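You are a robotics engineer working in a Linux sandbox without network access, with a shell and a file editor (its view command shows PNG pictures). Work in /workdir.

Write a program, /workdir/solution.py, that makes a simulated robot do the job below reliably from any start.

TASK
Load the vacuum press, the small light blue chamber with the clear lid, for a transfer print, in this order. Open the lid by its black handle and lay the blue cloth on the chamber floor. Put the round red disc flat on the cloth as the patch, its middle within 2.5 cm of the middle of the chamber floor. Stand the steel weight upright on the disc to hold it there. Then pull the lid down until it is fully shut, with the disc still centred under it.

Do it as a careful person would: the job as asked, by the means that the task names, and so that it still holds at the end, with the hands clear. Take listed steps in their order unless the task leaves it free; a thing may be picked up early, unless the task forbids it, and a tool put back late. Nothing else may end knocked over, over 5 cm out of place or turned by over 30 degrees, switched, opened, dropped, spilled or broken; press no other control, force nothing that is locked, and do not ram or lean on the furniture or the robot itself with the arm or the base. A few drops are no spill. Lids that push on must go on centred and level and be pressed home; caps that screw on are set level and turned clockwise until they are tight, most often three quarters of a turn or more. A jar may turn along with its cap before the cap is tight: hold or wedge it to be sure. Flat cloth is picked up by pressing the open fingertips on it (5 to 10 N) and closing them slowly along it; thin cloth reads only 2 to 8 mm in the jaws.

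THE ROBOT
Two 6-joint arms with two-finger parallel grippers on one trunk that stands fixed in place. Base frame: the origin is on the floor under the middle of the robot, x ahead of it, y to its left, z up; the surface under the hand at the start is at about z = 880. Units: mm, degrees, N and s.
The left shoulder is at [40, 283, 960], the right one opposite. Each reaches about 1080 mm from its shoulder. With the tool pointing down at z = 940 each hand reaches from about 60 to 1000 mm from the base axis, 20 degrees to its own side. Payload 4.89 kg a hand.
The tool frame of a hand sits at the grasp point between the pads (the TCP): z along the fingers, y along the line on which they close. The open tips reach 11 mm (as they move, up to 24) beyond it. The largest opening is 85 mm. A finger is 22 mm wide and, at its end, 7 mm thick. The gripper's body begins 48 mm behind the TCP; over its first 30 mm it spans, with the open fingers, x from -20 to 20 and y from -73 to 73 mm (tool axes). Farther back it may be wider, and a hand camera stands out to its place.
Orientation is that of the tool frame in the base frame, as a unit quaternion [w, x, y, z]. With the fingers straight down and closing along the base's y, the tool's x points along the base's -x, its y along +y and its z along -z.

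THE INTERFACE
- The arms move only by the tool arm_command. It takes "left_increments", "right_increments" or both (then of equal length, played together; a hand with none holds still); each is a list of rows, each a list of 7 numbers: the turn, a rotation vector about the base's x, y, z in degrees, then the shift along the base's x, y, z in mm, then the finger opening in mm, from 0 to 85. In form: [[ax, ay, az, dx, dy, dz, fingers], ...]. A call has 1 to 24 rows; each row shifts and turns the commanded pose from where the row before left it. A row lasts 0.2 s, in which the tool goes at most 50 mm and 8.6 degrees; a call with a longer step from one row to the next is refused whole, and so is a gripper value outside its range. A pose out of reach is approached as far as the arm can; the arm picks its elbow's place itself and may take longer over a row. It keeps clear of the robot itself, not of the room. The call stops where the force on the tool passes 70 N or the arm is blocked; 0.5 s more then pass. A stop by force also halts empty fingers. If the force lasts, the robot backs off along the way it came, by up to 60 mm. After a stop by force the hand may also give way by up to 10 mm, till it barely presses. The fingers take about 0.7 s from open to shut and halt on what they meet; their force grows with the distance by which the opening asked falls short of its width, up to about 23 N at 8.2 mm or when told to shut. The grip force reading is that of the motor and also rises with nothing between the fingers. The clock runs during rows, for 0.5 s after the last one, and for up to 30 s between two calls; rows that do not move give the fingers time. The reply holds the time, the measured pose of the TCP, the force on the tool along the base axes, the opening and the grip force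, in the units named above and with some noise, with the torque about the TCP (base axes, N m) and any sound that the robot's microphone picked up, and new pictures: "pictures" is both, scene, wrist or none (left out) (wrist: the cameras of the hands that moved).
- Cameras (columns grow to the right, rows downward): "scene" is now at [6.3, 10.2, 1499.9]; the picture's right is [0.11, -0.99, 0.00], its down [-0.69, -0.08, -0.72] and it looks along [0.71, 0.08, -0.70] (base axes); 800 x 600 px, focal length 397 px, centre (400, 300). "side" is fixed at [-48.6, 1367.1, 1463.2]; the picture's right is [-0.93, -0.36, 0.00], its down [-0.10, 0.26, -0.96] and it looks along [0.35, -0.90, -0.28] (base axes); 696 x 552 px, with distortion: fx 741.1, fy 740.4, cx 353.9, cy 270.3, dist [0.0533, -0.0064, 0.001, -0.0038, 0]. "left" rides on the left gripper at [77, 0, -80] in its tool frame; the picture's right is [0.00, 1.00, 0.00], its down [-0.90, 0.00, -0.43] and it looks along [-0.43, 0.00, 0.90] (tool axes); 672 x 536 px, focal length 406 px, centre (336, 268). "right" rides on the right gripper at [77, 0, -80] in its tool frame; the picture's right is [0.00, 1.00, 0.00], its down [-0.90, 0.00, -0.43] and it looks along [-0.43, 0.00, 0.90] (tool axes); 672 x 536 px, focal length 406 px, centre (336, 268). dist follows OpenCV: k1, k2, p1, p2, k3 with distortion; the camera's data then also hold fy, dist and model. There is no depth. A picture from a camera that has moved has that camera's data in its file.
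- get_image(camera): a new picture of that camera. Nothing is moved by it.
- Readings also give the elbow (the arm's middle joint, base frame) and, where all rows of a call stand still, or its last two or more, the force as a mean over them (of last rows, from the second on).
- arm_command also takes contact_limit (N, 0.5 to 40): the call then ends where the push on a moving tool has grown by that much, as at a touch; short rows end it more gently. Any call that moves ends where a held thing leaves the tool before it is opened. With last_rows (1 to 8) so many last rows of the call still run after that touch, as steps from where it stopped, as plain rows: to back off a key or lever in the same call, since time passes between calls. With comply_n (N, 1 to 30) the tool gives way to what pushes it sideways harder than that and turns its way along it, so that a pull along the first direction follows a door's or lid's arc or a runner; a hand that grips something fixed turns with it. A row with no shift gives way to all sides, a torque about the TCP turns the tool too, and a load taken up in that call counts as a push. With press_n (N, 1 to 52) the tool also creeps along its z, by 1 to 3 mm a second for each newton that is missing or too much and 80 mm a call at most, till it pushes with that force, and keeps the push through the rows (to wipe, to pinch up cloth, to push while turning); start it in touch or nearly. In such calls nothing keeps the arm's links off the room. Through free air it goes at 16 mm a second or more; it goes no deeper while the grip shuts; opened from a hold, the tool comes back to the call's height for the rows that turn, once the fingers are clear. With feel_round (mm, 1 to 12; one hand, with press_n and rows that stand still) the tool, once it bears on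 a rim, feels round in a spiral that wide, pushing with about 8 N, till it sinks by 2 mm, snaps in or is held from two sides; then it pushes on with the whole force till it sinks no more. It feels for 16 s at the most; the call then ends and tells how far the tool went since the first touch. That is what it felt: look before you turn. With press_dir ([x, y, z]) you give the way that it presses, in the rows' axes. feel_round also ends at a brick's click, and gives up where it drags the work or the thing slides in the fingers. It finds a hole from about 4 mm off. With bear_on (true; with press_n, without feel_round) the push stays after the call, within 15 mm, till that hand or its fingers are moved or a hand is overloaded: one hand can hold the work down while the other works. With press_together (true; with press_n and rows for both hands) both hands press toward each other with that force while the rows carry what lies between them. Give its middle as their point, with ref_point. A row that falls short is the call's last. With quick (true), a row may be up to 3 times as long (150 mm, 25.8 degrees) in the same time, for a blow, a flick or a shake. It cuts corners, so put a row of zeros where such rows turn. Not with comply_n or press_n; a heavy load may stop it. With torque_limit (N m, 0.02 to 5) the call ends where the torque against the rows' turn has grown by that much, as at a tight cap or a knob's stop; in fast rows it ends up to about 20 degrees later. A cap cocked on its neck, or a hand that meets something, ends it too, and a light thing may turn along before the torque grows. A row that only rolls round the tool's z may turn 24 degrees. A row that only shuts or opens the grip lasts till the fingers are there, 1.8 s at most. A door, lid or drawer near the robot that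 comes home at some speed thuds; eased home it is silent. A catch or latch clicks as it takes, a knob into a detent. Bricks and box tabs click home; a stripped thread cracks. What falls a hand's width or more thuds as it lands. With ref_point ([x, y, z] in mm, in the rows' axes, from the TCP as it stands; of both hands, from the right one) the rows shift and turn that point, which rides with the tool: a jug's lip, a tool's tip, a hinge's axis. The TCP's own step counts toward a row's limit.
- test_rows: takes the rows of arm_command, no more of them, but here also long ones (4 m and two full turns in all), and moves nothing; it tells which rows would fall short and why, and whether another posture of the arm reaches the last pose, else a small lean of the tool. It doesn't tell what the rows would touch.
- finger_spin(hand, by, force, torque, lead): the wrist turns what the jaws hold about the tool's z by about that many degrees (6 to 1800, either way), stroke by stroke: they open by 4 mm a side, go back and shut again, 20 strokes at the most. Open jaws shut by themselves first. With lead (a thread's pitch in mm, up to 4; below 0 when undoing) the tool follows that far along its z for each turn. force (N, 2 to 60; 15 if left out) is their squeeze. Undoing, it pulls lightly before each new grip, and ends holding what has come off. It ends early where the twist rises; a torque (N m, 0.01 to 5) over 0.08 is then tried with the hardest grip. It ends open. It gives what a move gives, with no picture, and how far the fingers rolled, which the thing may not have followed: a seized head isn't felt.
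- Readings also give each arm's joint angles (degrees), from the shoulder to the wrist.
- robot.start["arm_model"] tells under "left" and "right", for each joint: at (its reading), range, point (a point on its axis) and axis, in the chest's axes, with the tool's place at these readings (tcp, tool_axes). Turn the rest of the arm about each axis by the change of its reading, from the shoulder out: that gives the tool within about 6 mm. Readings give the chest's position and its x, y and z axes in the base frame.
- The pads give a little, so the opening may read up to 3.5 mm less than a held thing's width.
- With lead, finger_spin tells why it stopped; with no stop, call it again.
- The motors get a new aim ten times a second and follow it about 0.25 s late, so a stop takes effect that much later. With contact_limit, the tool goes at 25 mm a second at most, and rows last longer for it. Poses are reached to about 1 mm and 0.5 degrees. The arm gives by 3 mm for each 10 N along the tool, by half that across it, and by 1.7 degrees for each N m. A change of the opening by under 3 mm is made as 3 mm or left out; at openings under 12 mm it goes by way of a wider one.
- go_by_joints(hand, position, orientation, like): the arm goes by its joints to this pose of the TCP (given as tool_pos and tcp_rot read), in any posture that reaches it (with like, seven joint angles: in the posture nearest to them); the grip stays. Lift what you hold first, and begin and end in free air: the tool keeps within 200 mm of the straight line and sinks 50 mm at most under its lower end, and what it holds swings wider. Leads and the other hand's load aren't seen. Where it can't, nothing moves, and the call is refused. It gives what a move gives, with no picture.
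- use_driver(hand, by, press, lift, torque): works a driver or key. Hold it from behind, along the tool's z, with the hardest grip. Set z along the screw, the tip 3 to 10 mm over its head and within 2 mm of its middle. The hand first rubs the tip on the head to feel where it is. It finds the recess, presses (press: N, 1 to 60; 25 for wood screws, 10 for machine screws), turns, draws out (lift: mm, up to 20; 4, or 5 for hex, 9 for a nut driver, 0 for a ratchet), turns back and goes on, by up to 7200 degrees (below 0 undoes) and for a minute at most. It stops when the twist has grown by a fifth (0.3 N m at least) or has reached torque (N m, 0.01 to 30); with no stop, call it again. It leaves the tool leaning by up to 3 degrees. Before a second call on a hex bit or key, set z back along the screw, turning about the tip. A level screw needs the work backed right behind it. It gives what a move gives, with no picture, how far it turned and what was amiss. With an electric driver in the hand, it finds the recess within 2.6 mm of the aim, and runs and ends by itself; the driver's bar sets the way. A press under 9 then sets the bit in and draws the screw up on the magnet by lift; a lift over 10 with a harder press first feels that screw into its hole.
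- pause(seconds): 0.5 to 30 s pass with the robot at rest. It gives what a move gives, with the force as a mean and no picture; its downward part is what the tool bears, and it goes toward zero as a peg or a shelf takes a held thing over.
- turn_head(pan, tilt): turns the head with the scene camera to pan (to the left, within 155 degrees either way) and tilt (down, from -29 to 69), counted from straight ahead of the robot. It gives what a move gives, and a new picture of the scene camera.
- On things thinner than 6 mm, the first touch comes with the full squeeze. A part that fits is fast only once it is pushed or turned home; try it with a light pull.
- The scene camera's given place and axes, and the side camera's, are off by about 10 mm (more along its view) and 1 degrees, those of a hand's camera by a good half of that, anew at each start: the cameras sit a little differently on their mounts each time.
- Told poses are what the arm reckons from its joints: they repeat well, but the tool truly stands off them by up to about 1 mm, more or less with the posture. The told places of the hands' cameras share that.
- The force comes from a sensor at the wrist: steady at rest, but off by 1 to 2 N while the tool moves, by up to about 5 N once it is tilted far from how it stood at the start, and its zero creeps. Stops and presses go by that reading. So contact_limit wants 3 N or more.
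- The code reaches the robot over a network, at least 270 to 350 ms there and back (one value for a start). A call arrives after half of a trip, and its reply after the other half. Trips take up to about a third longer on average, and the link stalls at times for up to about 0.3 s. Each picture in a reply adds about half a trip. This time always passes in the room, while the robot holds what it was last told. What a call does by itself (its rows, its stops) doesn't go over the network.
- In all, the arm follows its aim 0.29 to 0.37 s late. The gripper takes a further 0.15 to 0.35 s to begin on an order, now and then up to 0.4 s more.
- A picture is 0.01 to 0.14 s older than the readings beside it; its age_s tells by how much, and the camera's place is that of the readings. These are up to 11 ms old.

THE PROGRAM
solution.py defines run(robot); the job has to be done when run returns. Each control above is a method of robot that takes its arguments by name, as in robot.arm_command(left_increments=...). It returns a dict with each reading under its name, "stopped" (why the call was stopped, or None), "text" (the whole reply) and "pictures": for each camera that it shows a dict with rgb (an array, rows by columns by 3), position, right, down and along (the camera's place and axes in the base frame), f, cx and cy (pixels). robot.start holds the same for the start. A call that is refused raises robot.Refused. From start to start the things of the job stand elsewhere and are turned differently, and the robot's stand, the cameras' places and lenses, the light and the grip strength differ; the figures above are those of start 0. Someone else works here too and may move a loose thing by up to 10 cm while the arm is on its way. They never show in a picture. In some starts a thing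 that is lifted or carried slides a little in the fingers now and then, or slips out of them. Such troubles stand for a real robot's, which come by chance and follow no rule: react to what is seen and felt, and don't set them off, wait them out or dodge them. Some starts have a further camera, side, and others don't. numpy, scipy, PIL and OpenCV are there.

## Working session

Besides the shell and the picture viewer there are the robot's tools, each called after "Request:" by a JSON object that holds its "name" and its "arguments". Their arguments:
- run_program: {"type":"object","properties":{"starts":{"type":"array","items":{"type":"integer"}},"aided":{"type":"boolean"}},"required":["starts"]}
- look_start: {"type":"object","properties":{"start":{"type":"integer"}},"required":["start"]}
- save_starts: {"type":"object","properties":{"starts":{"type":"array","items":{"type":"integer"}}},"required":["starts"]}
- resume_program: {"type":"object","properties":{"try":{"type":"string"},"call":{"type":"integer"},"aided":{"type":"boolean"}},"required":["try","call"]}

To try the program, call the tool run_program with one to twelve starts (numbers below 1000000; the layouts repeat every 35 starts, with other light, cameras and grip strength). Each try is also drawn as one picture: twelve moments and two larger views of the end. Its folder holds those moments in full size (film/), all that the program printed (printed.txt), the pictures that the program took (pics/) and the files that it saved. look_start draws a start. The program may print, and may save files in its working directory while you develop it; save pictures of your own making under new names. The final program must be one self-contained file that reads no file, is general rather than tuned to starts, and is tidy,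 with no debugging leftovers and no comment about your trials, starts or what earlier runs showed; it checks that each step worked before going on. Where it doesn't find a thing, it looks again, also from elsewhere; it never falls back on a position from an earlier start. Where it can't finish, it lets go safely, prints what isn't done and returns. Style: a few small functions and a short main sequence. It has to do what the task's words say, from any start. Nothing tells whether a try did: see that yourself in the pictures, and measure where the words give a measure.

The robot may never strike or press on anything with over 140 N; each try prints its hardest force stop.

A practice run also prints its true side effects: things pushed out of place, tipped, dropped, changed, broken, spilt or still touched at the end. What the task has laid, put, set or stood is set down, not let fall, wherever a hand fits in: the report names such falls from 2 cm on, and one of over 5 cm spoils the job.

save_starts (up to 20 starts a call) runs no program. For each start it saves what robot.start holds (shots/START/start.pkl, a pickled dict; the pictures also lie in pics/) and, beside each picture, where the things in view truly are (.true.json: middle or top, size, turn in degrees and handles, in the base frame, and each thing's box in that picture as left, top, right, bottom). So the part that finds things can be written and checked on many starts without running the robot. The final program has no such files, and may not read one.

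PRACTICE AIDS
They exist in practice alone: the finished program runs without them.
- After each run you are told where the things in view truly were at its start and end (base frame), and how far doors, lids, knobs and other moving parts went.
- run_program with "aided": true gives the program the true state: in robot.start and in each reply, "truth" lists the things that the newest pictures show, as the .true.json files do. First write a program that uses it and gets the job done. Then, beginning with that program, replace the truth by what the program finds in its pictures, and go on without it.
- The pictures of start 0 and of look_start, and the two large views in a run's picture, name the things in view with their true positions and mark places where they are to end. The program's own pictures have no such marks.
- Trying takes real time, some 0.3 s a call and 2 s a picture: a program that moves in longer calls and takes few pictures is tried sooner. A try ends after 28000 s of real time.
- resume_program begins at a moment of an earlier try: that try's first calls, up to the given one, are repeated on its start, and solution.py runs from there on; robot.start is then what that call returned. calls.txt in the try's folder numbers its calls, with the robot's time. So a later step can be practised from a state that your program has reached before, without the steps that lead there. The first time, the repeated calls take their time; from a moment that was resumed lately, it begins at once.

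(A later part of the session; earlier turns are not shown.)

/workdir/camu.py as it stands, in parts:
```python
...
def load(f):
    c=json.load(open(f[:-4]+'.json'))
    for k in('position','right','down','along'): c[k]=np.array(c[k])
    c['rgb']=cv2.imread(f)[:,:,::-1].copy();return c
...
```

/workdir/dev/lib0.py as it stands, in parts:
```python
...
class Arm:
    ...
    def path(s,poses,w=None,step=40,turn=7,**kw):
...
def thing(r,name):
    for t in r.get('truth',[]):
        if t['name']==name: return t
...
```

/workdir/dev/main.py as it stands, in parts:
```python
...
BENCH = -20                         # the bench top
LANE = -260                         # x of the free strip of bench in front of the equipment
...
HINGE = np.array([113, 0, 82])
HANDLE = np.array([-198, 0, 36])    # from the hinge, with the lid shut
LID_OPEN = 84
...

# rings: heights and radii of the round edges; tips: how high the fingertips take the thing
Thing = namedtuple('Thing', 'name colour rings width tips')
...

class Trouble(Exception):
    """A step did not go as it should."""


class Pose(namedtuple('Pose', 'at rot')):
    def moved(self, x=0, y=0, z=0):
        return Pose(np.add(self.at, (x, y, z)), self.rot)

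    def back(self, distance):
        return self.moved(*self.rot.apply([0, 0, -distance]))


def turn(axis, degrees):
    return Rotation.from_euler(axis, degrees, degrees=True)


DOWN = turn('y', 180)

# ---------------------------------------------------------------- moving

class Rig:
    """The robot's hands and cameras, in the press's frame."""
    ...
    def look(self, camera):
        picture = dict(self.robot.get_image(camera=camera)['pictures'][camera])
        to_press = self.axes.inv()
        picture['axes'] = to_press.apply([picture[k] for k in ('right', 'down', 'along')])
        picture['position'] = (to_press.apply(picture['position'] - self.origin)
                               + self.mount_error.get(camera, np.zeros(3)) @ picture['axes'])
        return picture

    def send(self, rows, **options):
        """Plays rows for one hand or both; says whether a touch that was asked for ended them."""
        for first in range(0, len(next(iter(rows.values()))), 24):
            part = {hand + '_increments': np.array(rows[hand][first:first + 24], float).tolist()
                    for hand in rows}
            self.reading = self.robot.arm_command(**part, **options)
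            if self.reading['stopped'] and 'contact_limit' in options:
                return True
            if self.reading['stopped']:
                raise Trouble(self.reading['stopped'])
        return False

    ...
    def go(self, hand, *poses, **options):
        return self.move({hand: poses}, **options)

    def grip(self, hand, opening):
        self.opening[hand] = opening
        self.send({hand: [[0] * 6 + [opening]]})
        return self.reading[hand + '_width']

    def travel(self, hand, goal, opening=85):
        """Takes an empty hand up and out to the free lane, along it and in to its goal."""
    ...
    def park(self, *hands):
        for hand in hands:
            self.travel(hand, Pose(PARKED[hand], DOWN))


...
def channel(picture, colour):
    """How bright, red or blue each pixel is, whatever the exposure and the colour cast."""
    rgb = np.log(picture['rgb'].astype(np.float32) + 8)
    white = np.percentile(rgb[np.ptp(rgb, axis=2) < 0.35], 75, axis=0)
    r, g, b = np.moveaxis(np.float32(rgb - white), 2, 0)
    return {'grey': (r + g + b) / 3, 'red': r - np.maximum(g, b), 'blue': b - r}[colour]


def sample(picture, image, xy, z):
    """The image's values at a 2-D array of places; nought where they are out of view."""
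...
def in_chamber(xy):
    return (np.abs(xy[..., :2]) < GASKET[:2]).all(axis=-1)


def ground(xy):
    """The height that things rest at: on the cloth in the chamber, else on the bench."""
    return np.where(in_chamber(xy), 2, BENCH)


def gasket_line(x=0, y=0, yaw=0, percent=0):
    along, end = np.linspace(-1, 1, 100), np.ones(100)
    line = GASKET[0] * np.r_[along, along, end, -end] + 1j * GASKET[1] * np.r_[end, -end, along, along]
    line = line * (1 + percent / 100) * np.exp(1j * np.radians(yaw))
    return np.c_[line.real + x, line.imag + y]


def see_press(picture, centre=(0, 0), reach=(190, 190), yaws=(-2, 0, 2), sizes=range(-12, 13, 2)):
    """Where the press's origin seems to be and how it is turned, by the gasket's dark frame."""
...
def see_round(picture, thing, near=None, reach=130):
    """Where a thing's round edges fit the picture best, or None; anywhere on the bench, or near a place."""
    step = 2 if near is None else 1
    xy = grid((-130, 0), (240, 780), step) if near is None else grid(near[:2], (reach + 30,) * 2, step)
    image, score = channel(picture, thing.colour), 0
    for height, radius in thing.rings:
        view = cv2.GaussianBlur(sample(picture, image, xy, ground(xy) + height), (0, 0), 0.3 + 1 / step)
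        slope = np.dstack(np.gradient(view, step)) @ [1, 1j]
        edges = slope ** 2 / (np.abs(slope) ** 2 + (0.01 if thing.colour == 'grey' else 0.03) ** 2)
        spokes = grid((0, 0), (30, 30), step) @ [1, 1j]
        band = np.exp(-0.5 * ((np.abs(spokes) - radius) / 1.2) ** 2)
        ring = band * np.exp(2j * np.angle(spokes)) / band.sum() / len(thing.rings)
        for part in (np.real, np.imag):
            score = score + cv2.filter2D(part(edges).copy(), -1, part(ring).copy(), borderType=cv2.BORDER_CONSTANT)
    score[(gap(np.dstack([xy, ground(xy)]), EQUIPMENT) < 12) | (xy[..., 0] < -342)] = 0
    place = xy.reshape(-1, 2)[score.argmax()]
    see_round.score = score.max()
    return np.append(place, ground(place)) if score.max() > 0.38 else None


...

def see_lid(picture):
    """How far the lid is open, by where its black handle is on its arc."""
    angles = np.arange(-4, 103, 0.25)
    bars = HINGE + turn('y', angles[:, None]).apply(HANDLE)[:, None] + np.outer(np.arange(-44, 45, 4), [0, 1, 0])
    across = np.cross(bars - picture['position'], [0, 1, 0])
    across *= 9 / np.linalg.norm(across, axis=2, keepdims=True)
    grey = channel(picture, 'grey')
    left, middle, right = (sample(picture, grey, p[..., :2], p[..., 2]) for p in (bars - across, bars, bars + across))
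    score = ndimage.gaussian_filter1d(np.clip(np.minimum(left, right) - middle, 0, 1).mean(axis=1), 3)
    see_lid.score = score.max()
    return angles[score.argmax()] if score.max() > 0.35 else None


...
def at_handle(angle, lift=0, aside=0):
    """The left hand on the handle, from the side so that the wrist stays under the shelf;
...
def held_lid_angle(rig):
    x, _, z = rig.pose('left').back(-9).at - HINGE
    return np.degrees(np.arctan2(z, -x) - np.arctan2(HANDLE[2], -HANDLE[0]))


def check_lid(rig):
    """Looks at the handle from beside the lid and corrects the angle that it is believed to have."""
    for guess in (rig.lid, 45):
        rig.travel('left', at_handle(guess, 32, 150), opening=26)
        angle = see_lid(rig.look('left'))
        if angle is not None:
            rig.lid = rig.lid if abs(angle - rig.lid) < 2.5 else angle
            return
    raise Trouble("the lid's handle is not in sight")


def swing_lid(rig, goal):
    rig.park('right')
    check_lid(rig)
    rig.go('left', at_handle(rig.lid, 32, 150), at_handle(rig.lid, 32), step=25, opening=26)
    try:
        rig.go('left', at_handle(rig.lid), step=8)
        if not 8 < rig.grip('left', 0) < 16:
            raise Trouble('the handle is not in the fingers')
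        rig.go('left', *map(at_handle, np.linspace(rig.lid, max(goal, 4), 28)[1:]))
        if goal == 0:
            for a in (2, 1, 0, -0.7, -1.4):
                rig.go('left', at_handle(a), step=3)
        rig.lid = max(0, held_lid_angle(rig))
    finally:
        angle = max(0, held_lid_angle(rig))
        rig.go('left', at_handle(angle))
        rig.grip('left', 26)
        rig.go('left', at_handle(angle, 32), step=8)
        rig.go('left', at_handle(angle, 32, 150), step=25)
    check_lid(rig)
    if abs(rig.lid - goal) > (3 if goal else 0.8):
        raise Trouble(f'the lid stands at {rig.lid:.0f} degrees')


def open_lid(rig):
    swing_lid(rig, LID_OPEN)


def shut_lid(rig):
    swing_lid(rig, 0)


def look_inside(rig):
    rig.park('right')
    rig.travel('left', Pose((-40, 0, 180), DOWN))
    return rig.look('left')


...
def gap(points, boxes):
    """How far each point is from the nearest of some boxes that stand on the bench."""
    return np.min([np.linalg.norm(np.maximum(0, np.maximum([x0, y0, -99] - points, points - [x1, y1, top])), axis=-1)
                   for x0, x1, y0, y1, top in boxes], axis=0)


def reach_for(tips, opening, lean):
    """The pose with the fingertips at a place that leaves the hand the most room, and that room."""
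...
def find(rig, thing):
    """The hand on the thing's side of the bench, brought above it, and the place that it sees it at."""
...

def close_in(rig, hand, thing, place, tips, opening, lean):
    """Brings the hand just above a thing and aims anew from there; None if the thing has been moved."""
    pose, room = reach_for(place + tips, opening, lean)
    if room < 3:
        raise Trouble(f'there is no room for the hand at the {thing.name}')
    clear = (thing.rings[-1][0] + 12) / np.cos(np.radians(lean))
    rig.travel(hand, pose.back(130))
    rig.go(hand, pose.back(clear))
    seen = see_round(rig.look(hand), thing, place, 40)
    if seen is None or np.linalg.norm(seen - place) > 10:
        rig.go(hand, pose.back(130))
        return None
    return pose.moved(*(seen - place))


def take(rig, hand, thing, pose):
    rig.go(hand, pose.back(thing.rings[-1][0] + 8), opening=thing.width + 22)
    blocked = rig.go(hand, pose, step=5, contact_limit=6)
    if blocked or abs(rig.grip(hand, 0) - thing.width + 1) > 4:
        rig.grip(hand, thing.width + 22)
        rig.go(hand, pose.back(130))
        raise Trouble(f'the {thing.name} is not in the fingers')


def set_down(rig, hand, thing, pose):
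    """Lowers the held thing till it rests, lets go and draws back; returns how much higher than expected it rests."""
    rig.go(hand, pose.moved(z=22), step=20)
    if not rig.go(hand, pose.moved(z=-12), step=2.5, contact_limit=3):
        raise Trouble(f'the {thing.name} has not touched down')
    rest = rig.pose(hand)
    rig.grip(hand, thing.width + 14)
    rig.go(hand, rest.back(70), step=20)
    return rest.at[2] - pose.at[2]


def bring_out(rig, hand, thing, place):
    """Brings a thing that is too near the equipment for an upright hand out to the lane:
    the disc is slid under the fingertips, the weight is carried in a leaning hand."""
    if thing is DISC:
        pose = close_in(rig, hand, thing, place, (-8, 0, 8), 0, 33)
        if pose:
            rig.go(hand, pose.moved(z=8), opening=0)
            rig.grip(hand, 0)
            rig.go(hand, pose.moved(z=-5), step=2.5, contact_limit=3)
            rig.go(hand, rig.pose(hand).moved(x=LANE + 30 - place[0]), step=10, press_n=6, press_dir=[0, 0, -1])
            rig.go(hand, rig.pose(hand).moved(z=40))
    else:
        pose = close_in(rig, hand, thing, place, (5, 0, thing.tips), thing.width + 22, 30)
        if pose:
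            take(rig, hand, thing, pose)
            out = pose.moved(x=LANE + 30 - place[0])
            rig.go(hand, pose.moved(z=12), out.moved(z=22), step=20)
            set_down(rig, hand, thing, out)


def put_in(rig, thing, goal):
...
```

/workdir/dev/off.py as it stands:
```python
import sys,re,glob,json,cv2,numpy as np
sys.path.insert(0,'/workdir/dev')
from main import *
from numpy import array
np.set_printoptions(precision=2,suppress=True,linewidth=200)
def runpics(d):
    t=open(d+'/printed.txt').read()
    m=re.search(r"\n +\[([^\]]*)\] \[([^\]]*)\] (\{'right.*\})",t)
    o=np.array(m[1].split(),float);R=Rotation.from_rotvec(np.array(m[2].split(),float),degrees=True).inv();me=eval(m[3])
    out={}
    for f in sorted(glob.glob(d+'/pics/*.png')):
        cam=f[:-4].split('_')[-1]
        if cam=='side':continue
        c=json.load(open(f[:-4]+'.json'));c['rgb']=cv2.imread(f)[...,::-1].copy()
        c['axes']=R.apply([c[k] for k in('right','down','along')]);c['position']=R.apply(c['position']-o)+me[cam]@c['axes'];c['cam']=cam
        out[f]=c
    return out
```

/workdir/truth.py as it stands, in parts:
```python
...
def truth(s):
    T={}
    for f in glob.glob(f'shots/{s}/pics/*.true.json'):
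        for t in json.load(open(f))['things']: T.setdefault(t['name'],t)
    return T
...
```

```bash
cd /workdir && python - <<'E'
s=open('dev/main.py').read()
def sub(a,b,new):
    global s
    i=s.index(a);j=s.index(b,i) if b else len(s)
    s=s[:i]+new+s[j:]
def rep(a,b):
    global s
    assert s.count(a)==1,(a,s.count(a))
    s=s.replace(a,b)
sub("# rings: heights","class Trouble","""# rings: heights and radii of its round edges; tips: how high the fingertips take it;
# seat: the height that it rests at in the chamber
Thing = namedtuple('Thing', 'name colour rings width tips seat')
DISC = Thing('disc', 'red', [(0, 25), (8, 25)], 50, 1, 2)
WEIGHT = Thing('weight', 'grey', [(0, 22.5), (38, 22.5), (55, 13.5)], 45, 6, 10)


""")
rep("""            if self.reading['stopped'] and 'contact_limit' in options:
                return True
""","""            if 'as much as was asked' in (self.reading['stopped'] or ''):
                return True
""")
rep("'red': r - np.maximum(g, b),","'red': np.maximum(r - np.maximum(g, b), 0.2),")
sub("def ground(","def gasket_line","""def ground(xy, thing):
    return np.where(in_chamber(xy), thing.seat, BENCH)


""")
rep("xy, ground(xy) + height)","xy, ground(xy, thing) + height)")
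rep("[xy, ground(xy)]","[xy, ground(xy, thing)]")
rep("np.append(place, ground(place))","np.append(place, ground(place, thing))")
sub("def see_lid(","# ------","""def see_lid(picture, about):
    \"\"\"How far the lid is open, by where the near half of its black handle is on its arc.\"\"\"
    angles = about + np.arange(-20, 20, 0.25)
    bars = HINGE + turn('y', angles[:, None]).apply(HANDLE)[:, None] + np.outer(np.arange(4, 45, 4), [0, 1, 0])
    across = np.cross(bars - picture['position'], [0, 1, 0])
    across *= 9 / np.linalg.norm(across, axis=2, keepdims=True)
    grey = channel(picture, 'grey')
    left, middle, right = (sample(picture, grey, p[..., :2], p[..., 2]) for p in (bars - across, bars, bars + across))
    score = ndimage.gaussian_filter1d(np.clip(np.minimum(left, right) - middle, 0, 1).mean(axis=1), 3)
    score[angles < -6] = 0
    see_lid.score = score.max()
    return max(0, angles[score.argmax()]) if score.max() > 0.42 else None


""")
sub("def check_lid(","def open_lid","""def check_lid(rig):
    \"\"\"Looks at the handle from beside the lid and corrects the angle that it is believed to have.\"\"\"
    for guess in (rig.lid, 0, 28, 56, LID_OPEN):
        rig.travel('left', at_handle(guess, 32, 150), opening=26)
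        angle = see_lid(rig.look('left'), guess)
        if angle is not None:
            rig.lid = rig.lid if abs(angle - rig.lid) < 3 else angle
            return
    raise Trouble("the lid's handle is not in sight")


def swing_lid(rig, goal):
    rig.park('right')
    check_lid(rig)
    try:
        if (rig.go('left', at_handle(rig.lid, 32), step=10, opening=26, contact_limit=12)
                or rig.go('left', at_handle(rig.lid), step=5, contact_limit=12)
                or not 8 < rig.grip('left', 0) < 16):
            raise Trouble('the handle is not in the fingers')
        rig.go('left', *map(at_handle, np.linspace(rig.lid, max(goal, 3), 24)[1:]))
        pressed = goal == 0 and rig.go('left', at_handle(-3), step=1.5, contact_limit=15)
        if goal == 0 and (not pressed or held_lid_angle(rig) > 0.8):
            raise Trouble('the lid does not come down on its gasket')
    finally:
        if rig.opening['left'] == 0:
            rig.lid = max(0, held_lid_angle(rig))
            rig.grip('left', 26)
        rig.go('left', at_handle(rig.lid, 32, max(0, rig.pose('left').at[1])), step=8)
        rig.go('left', at_handle(rig.lid, 32, 150), step=25)
    check_lid(rig)
    if abs(rig.lid - goal) > 3:
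        raise Trouble(f'the lid stands at {rig.lid:.0f} degrees')


""")
rep("""def shut_lid(rig):
    swing_lid(rig, 0)


""","")
sub("def close_in(","def take(","""def close_in(rig, hand, thing, place, tips, opening, lean):
    \"\"\"Brings the hand just above a thing and aims anew from there.\"\"\"
    pose, room = reach_for(place + tips, opening, lean)
    if room < 3:
        raise Trouble(f'there is no room for the hand at the {thing.name}')
    clear = (thing.rings[-1][0] + 12) / np.cos(np.radians(lean))
    rig.travel(hand, pose.back(130))
    rig.go(hand, pose.back(clear), opening=thing.width + 22)
    seen = see_round(rig.look(hand), thing, place, 40)
    if seen is None or np.linalg.norm(seen - place) > 10:
        rig.go(hand, pose.back(130))
        raise Trouble(f'the {thing.name} has been moved')
    return pose.moved(*(seen - place))


""")
sub("def take(",None,'''def take(rig, hand, thing, pose):
    blocked = rig.go(hand, pose, step=5, contact_limit=6)
    if blocked or abs(rig.grip(hand, 0) - thing.width + 1) > 4:
        rig.grip(hand, thing.width + 22)
        rig.go(hand, pose.back(130))
        raise Trouble(f'the {thing.name} is not in the fingers')


def set_down(rig, hand, thing, pose):
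    """Lowers the held thing till it rests, lets go and draws back; returns how much higher than expected it rests."""
    if not rig.go(hand, pose.moved(z=-12), step=2.5, contact_limit=3):
        raise Trouble(f'the {thing.name} has not touched down')
    rest = rig.pose(hand)
    rig.grip(hand, thing.width + 14)
    rig.go(hand, rest.back(70), step=20)
    return rest.at[2] - pose.at[2]


def bring_out(rig, hand, thing, place):
    """Brings a thing that is too near the equipment for an upright hand out to the lane:
    the disc is slid under the fingertips, the weight is carried in a leaning hand."""
    if thing is DISC:
        pose = close_in(rig, hand, thing, place, (-8, 0, 8), 0, 33)
        rig.grip(hand, 0)
        rig.go(hand, pose.moved(z=8))
        rig.go(hand, pose.moved(z=-5), step=2.5, contact_limit=3)
        rig.go(hand, rig.pose(hand).moved(x=LANE + 20 - place[0]), step=10, press_n=6, press_dir=[0, 0, -1])
        rig.go(hand, rig.pose(hand).moved(z=40))
    else:
        pose = close_in(rig, hand, thing, place, (5, 0, thing.tips), thing.width + 22, 30)
        take(rig, hand, thing, pose)
        out = pose.moved(x=LANE + 20 - place[0])
        rig.go(hand, pose.moved(z=12), out.moved(z=20), step=20)
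        set_down(rig, hand, thing, out)


def put(rig, thing, goal):
    """Fetches a thing, carries it low except over the chamber's wall and sets it down at a place."""
    tips = np.array([0, 0, thing.tips])
    hand, place = find(rig, thing)
    if reach_for(place + tips, thing.width + 22, 0)[1] < 20 and not in_chamber(place):
        bring_out(rig, hand, thing, place)
        hand, place = find(rig, thing)
    pose = close_in(rig, hand, thing, place, tips, thing.width, 0)
    take(rig, hand, thing, pose)
    height = pose.at[2] - place[2]
    lifted, target = pose.moved(z=25), Pose((*goal[:2], ground(np.array(goal), thing) + height), DOWN)
    front = [Pose((x, 0, z + height), DOWN) for x, z in ((-215, BENCH + 25), (-160, 88))]
    if in_chamber(place) and in_chamber(target.at):
        way = []
    elif in_chamber(place):
        way = [pose.moved(z=88 - place[2]), *reversed(front)]
    else:
        way = [lifted.moved(x=min(0, -215 - lifted.at[0])), *front, Pose((*goal[:2], 88 + height), DOWN)]
    rig.go(hand, lifted, *way, target.moved(z=22), step=30)
    return set_down(rig, hand, thing, target)


def centred_disc(picture):
    """The disc's place if it lies in the middle of the chamber, else None."""
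    place = see_round(picture, DISC, (0, 0))
    return place if place is not None and np.hypot(*place[:2]) < 15 else None


def lay_disc(rig):
    put(rig, DISC, (0, 0))
    if centred_disc(look_inside(rig)) is None:
        raise Trouble('the disc is not in the middle')


def check_stack(rig):
    picture = look_inside(rig)
    disc, weight = centred_disc(picture), see_round(picture, WEIGHT, (0, 0))
    if disc is None or weight is None or np.hypot(*(weight - disc)[:2]) > 9:
        raise Trouble('the weight does not stand on the disc in the middle')


def stand_weight(rig):
    picture = look_inside(rig)
    if centred_disc(picture) is None:
        weight = see_round(picture, WEIGHT, (0, 0))
        if weight is not None and in_chamber(weight):
            put(rig, WEIGHT, (LANE + 20, 100))
        lay_disc(rig)
        picture = rig.look('left')
    put(rig, WEIGHT, centred_disc(picture))
    check_stack(rig)


def shut_lid(rig):
    swing_lid(rig, 0)
    rig.travel('left', Pose((-40, 0, 180), DOWN))
    check_stack(rig)


# ---------------------------------------------------------------- the job

def let_go(rig):
    """Sets down in the lane whatever a hand still holds."""
    for hand in ('right', 'left'):
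        if rig.opening[hand] == 0 and rig.grip(hand, 0) > 1.2:
            up = rig.pose(hand).moved(z=30)
            out = up.moved(x=min(0, LANE - up.at[0]))
            rig.go(hand, up, out, step=20)
            rig.go(hand, out.moved(z=BENCH + 20 - out.at[2]), step=5, contact_limit=3)
            rig.grip(hand, 70)
    rig.park('right', 'left')


def attempt(rig, step, tries=8):
    for _ in range(tries):
        try:
            step(rig)
            return True
        except (Trouble, rig.robot.Refused) as trouble:
            print(f'{step.__name__}: {trouble}')
        try:
            let_go(rig)
        except (Trouble, rig.robot.Refused) as trouble:
            print(f'letting go: {trouble}')
            break
    return False


def run(robot):
    rig = Rig(robot)
    steps = [locate_press, open_lid, lay_cloth, lay_disc, stand_weight, shut_lid, let_go]
    for number, step in enumerate(steps):
        if not attempt(rig, step):
            print('Not done:', ', '.join(left.__name__ for left in steps[number:]))
            return
    print('The press is loaded and shut.')
''')
open('dev/main.py','w').write(s)
E
cat > dev/log.py <<'E'


# ---- dev logging
import pickle, builtins
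np.set_printoptions(precision=1, suppress=True, linewidth=220)
_G = globals()
_rig = [None]
_f = open('log.txt', 'w')
def _log(*a): builtins.print(*a, file=_f, flush=True)
def print(*a): _log('!!', *a); builtins.print(*[str(x)[:130] for x in a])
_last = {}
def _truth(r):
    rig = _rig[0]; out = []
    for t in r.get('truth', []):
        n = t['name']; o = None
        P = lambda p: rig.axes.inv().apply(np.array(p, float) - rig.origin)
        if n == 'vacuum chamber floor': o = f"F{P(t['top'])}"
        if n == 'vacuum chamber lid': o = f"lid {t['now']}"
        if n == 'metal disc': o = f"D{P(t['centre'])} t{t['tilt']}"
        if n == 'test weight': o = f"W{P(t['centre'])} t{t['tilt']}"
        if n == 'lens cloth': o = f"C{P(t['centre'])} {P(t['own_corners']).round().astype(int).tolist()} top{t['top_z']-900} o{t['lies_open']}"
        if o and _last.get(n) != o: out.append(o); _last[n] = o
    return ' '.join(out)
class _Spy:
    def __init__(s, robot): s._r = robot; s.n = 0
    def __getattr__(s, k):
        f = getattr(s._r, k)
        if k not in ('arm_command', 'get_image', 'turn_head', 'pause'): return f
        def g(**kw):
            r = f(**kw); s.n += 1; rig = _rig[0]
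            if k == 'arm_command':
                for h in ('left', 'right'):
                    if h + '_increments' in kw:
                        p = rig.axes.inv().apply(np.array(r[h + '_tool_pos']) - rig.origin)
                        o = ' '.join(f'{a[:5]}={b}' for a, b in kw.items() if 'incr' not in a)
                        st = r['stopped'] or ''
                        _log(f"  #{s.n} t{r['t']:.0f} {h[0]} n{len(kw[h + '_increments'])} {p} F{np.array(r[h + '_contact_force'])} w{r[h + '_width']}/{r[h + '_finger_force']} J{np.array(r[h + '_joint angles']).round().astype(int)[[0, 1, 3, 4, 5, 6]]} {o} {'TOUCH' if 'as much' in st else st[:100]}",
                              [l for l in r['text'].split('\n') if 'sound' in l or 'short' in l or 'heard' in l] or '')
            elif k == 'get_image': _log(f"  #{s.n} img {kw['camera']}", _truth(r)); _rig[0].truth = r.get('truth')
            return r
        return g
_STEPS = 'locate_press open_lid lay_cloth lay_disc stand_weight shut_lid bring_out let_go check_stack'.split()
def _wrap(name):
    f = _G[name]
    def g(*a, **k):
        if name in _STEPS: _log('==', name)
        r = f(*a, **k)
        if name.startswith('see') or name in ('near_corner', 'set_down', 'held_lid_angle'): _log('    ', name, a[1].name if name == 'see_round' else '', r, {x: round(float(y), 2) for x, y in g.__dict__.items()} or '')
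        if name == 'reach_for': _log('     reach', a[1:], r[0].at, r[0].rot.apply([100, 0, 0]), round(r[1]))
        if name == 'locate_press': _log('    ', a[0].origin, a[0].axes.as_rotvec(degrees=True), a[0].mount_error)
        return r
    g.__name__ = name; _G[name] = g
for _n in _STEPS + 'see_press see_round see_lid see_lying near_corner set_down held_lid_angle reach_for'.split():
    if _n in _G: _wrap(_n)
_init = Rig.__init__
def _i(self, robot): _init(self, robot); _rig[0] = self
Rig.__init__ = _i
_look = Rig.look
def _l(self, camera):
    p = _look(self, camera)
    pickle.dump({**{k: p[k] for k in ('position', 'axes', 'f', 'cx', 'cy')}, 'png': cv2.imencode('.png', p['rgb'][..., ::-1])[1], 'cam': camera, 'truth': self.truth, 'origin': self.origin}, open(f'look_{self.robot.n:03d}.pkl', 'wb'))
    return p
Rig.look = _l
_run = run
def run(robot): _run(_Spy(robot))
E
cat dev/main.py dev/log.py > solution.py
cat > dev/t1.py <<'E'
from off import *
for d in ('015_start0','016_start9'):
    for f,c in runpics('/workdir/runs/'+d).items():
        if c['cam']=='left' and abs(c['position'][0]+115)<15 and abs(c['position'][1])<15:
            print(f[14:],see_round(c,DISC,(0,0)),round(see_round.score,2),see_round(c,WEIGHT,(0,0)),round(see_round.score,2))
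E
cd dev; python t1.py
```

```text
015_start0/pics/067_left.png None 0.08 [-83.  48.  10.] 0.41
015_start0/pics/092_left.png [-2.  1.  2.] 0.9 [-21.   2.  10.] 0.5
015_start0/pics/115_left.png [-3.  1.  2.] 0.41 [-4.  1. 10.] 0.52
016_start9/pics/067_left.png None 0.06 None 0.38
016_start9/pics/130_left.png [-2. -2.  2.] 0.89 [-21.  -2.  10.] 0.52
016_start9/pics/151_left.png [-3. -2.  2.] 0.4 [-2. -3. 10.] 0.6
```

```bash
cd /workdir && python - <<'E'
s=open('dev/main.py').read()
def rep(a,b):
    global s
    assert s.count(a)==1,(a,s.count(a))
    s=s.replace(a,b)
rep("""    score[(gap(""","""    if thing is WEIGHT:
        for colour in ('red', 'blue'):
            score[sample(picture, channel(picture, colour), xy, ground(xy, thing) + height) > 0.4] = 0
    score[(gap(""")
rep("if score.max() > 0.38 else None","if score.max() > (0.4 if thing is WEIGHT else 0.27) else None")
open('dev/main.py','w').write(s)
E
cat dev/main.py dev/log.py > solution.py; cd dev; python t1.py
cat > t2.py <<'E'
from off import *
sys.path.insert(0,'/workdir');import os;os.chdir('/workdir')
from truth import truth
rows=[]
for s in range(35):
    T=truth(s);F=np.array(T['vacuum chamber floor']['top']);f=f'shots/{s}/pics/000_scene.png'
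    c=json.load(open(f[:-4]+'.json'));c['rgb']=cv2.imread(f)[...,::-1].copy();c['axes']=np.array([c[k] for k in('right','down','along')]);c['position']=c['position']-F
    p,_=see_press(c);c['position']=c['position']-p
    o=[]
    for th,n in((DISC,'metal disc'),(WEIGHT,'test weight')):
        q=see_round(c,th);t=np.array(T[n]['centre'])-F if n in T else None
        o+=[None if q is None or t is None else round(np.linalg.norm((q-t)[:2])),round(float(see_round.score),2),None if t is None else t[:2].astype(int).tolist()]
    print(s,o)
E
python t2.py
```

```text
015_start0/pics/067_left.png None 0.08 [-83.  48.  10.] 0.41
015_start0/pics/092_left.png [-2.  1.  2.] 0.9 [-83.  47.  10.] 0.42
015_start0/pics/115_left.png [-3.  1.  2.] 0.41 [-4.  1. 10.] 0.52
016_start9/pics/067_left.png None 0.06 None 0.38
016_start9/pics/130_left.png [-2. -2.  2.] 0.89 None 0.39
016_start9/pics/151_left.png [-3. -2.  2.] 0.4 [-2. -3. 10.] 0.6
0 [1, 0.84, [-288, -527], 4, 0.62, [-150, 391]]
1 [4, 0.85, [-213, -320], 2, 0.59, [-316, 447]]
2 [9, 0.86, [-209, -321], 5, 0.59, [-313, 211]]
3 [2, 0.77, [-305, -212], 2, 0.6, [-102, 162]]
4 [10, 0.84, [-105, -293], 17, 0.51, [-110, 419]]
5 [8, 0.86, [-162, -377], 6, 0.63, [-206, 337]]
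6 [6, 0.83, [-190, -152], 8, 0.56, [-238, 300]]
7 [0, 0.87, [-254, -228], 3, 0.65, [-128, 238]]
8 [6, 0.76, [-270, -332], 7, 0.51, [-313, 400]]
9 [1, 0.84, [-171, -150], 1, 0.67, [-106, 213]]
10 [3, 0.8, [-153, -330], 1, 0.63, [-234, 437]]
11 [4, 0.86, [-175, -291], 4, 0.49, [-98, 414]]
12 [1, 0.81, [-227, -275], 3, 0.6, [-309, 402]]
13 [5, 0.81, [-295, -404], 12, 0.68, [-223, 454]]
14 [4, 0.85, [-225, -361], 4, 0.64, [-249, 144]]
15 [4, 0.74, [-286, -125], 4, 0.65, [-193, 262]]
16 [5, 0.83, [-296, -187], 5, 0.65, [-156, 223]]
17 [5, 0.85, [-203, -362], 4, 0.6, [-198, 178]]
18 [6, 0.8, [-286, -201], 7, 0.6, [-277, 365]]
19 [3, 0.83, [-173, -279], 10, 0.59, [-236, 334]]
20 [3, 0.8, [-234, -218], 1, 0.68, [-157, 209]]
21 [4, 0.82, [-267, -278], 3, 0.61, [-122, 292]]
22 [4, 0.83, [-221, -194], 5, 0.6, [-250, 307]]
23 [6, 0.82, [-152, -392], 2, 0.61, [-275, 204]]
24 [3, 0.83, [-228, -151], 6, 0.61, [-274, 452]]
25 [6, 0.81, [-293, -135], 12, 0.63, [-208, 476]]
26 [3, 0.79, [-279, -209], 5, 0.59, [-283, 247]]
27 [1, 0.86, [-192, -417], 0, 0.63, [-232, 232]]
28 [1, 0.86, [-207, -437], 8, 0.54, [-131, 427]]
29 [5, 0.88, [-201, -434], 3, 0.64, [-172, 138]]
30 [2, 0.88, [-176, -260], 2, 0.67, [-207, 222]]
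31 [8, 0.8, [-282, -408], 10, 0.53, [-112, 412]]
32 [1, 0.83, [-259, -318], 2, 0.62, [-235, 148]]
33 [8, 0.82, [-197, -442], 5, 0.64, [-165, 270]]
34 [1, 0.85, [-285, -241], 2, 0.64, [-153, 238]]
```

```bash
cd /workdir && sed -i 's/EQUIPMENT) < 12) | (xy/EQUIPMENT) < thing.width * 0.4) | (xy/' dev/main.py && cat dev/main.py dev/log.py > solution.py; cd dev; python t1.py
```

```text
015_start0/pics/067_left.png None 0.08 None 0.3
015_start0/pics/092_left.png [-2.  1.  2.] 0.9 None 0.33
015_start0/pics/115_left.png [-3.  1.  2.] 0.41 [-4.  1. 10.] 0.52
016_start9/pics/067_left.png None 0.05 None 0.35
016_start9/pics/130_left.png [-2. -2.  2.] 0.89 None 0.36
016_start9/pics/151_left.png [-3. -2.  2.] 0.4 [-2. -3. 10.] 0.6
```

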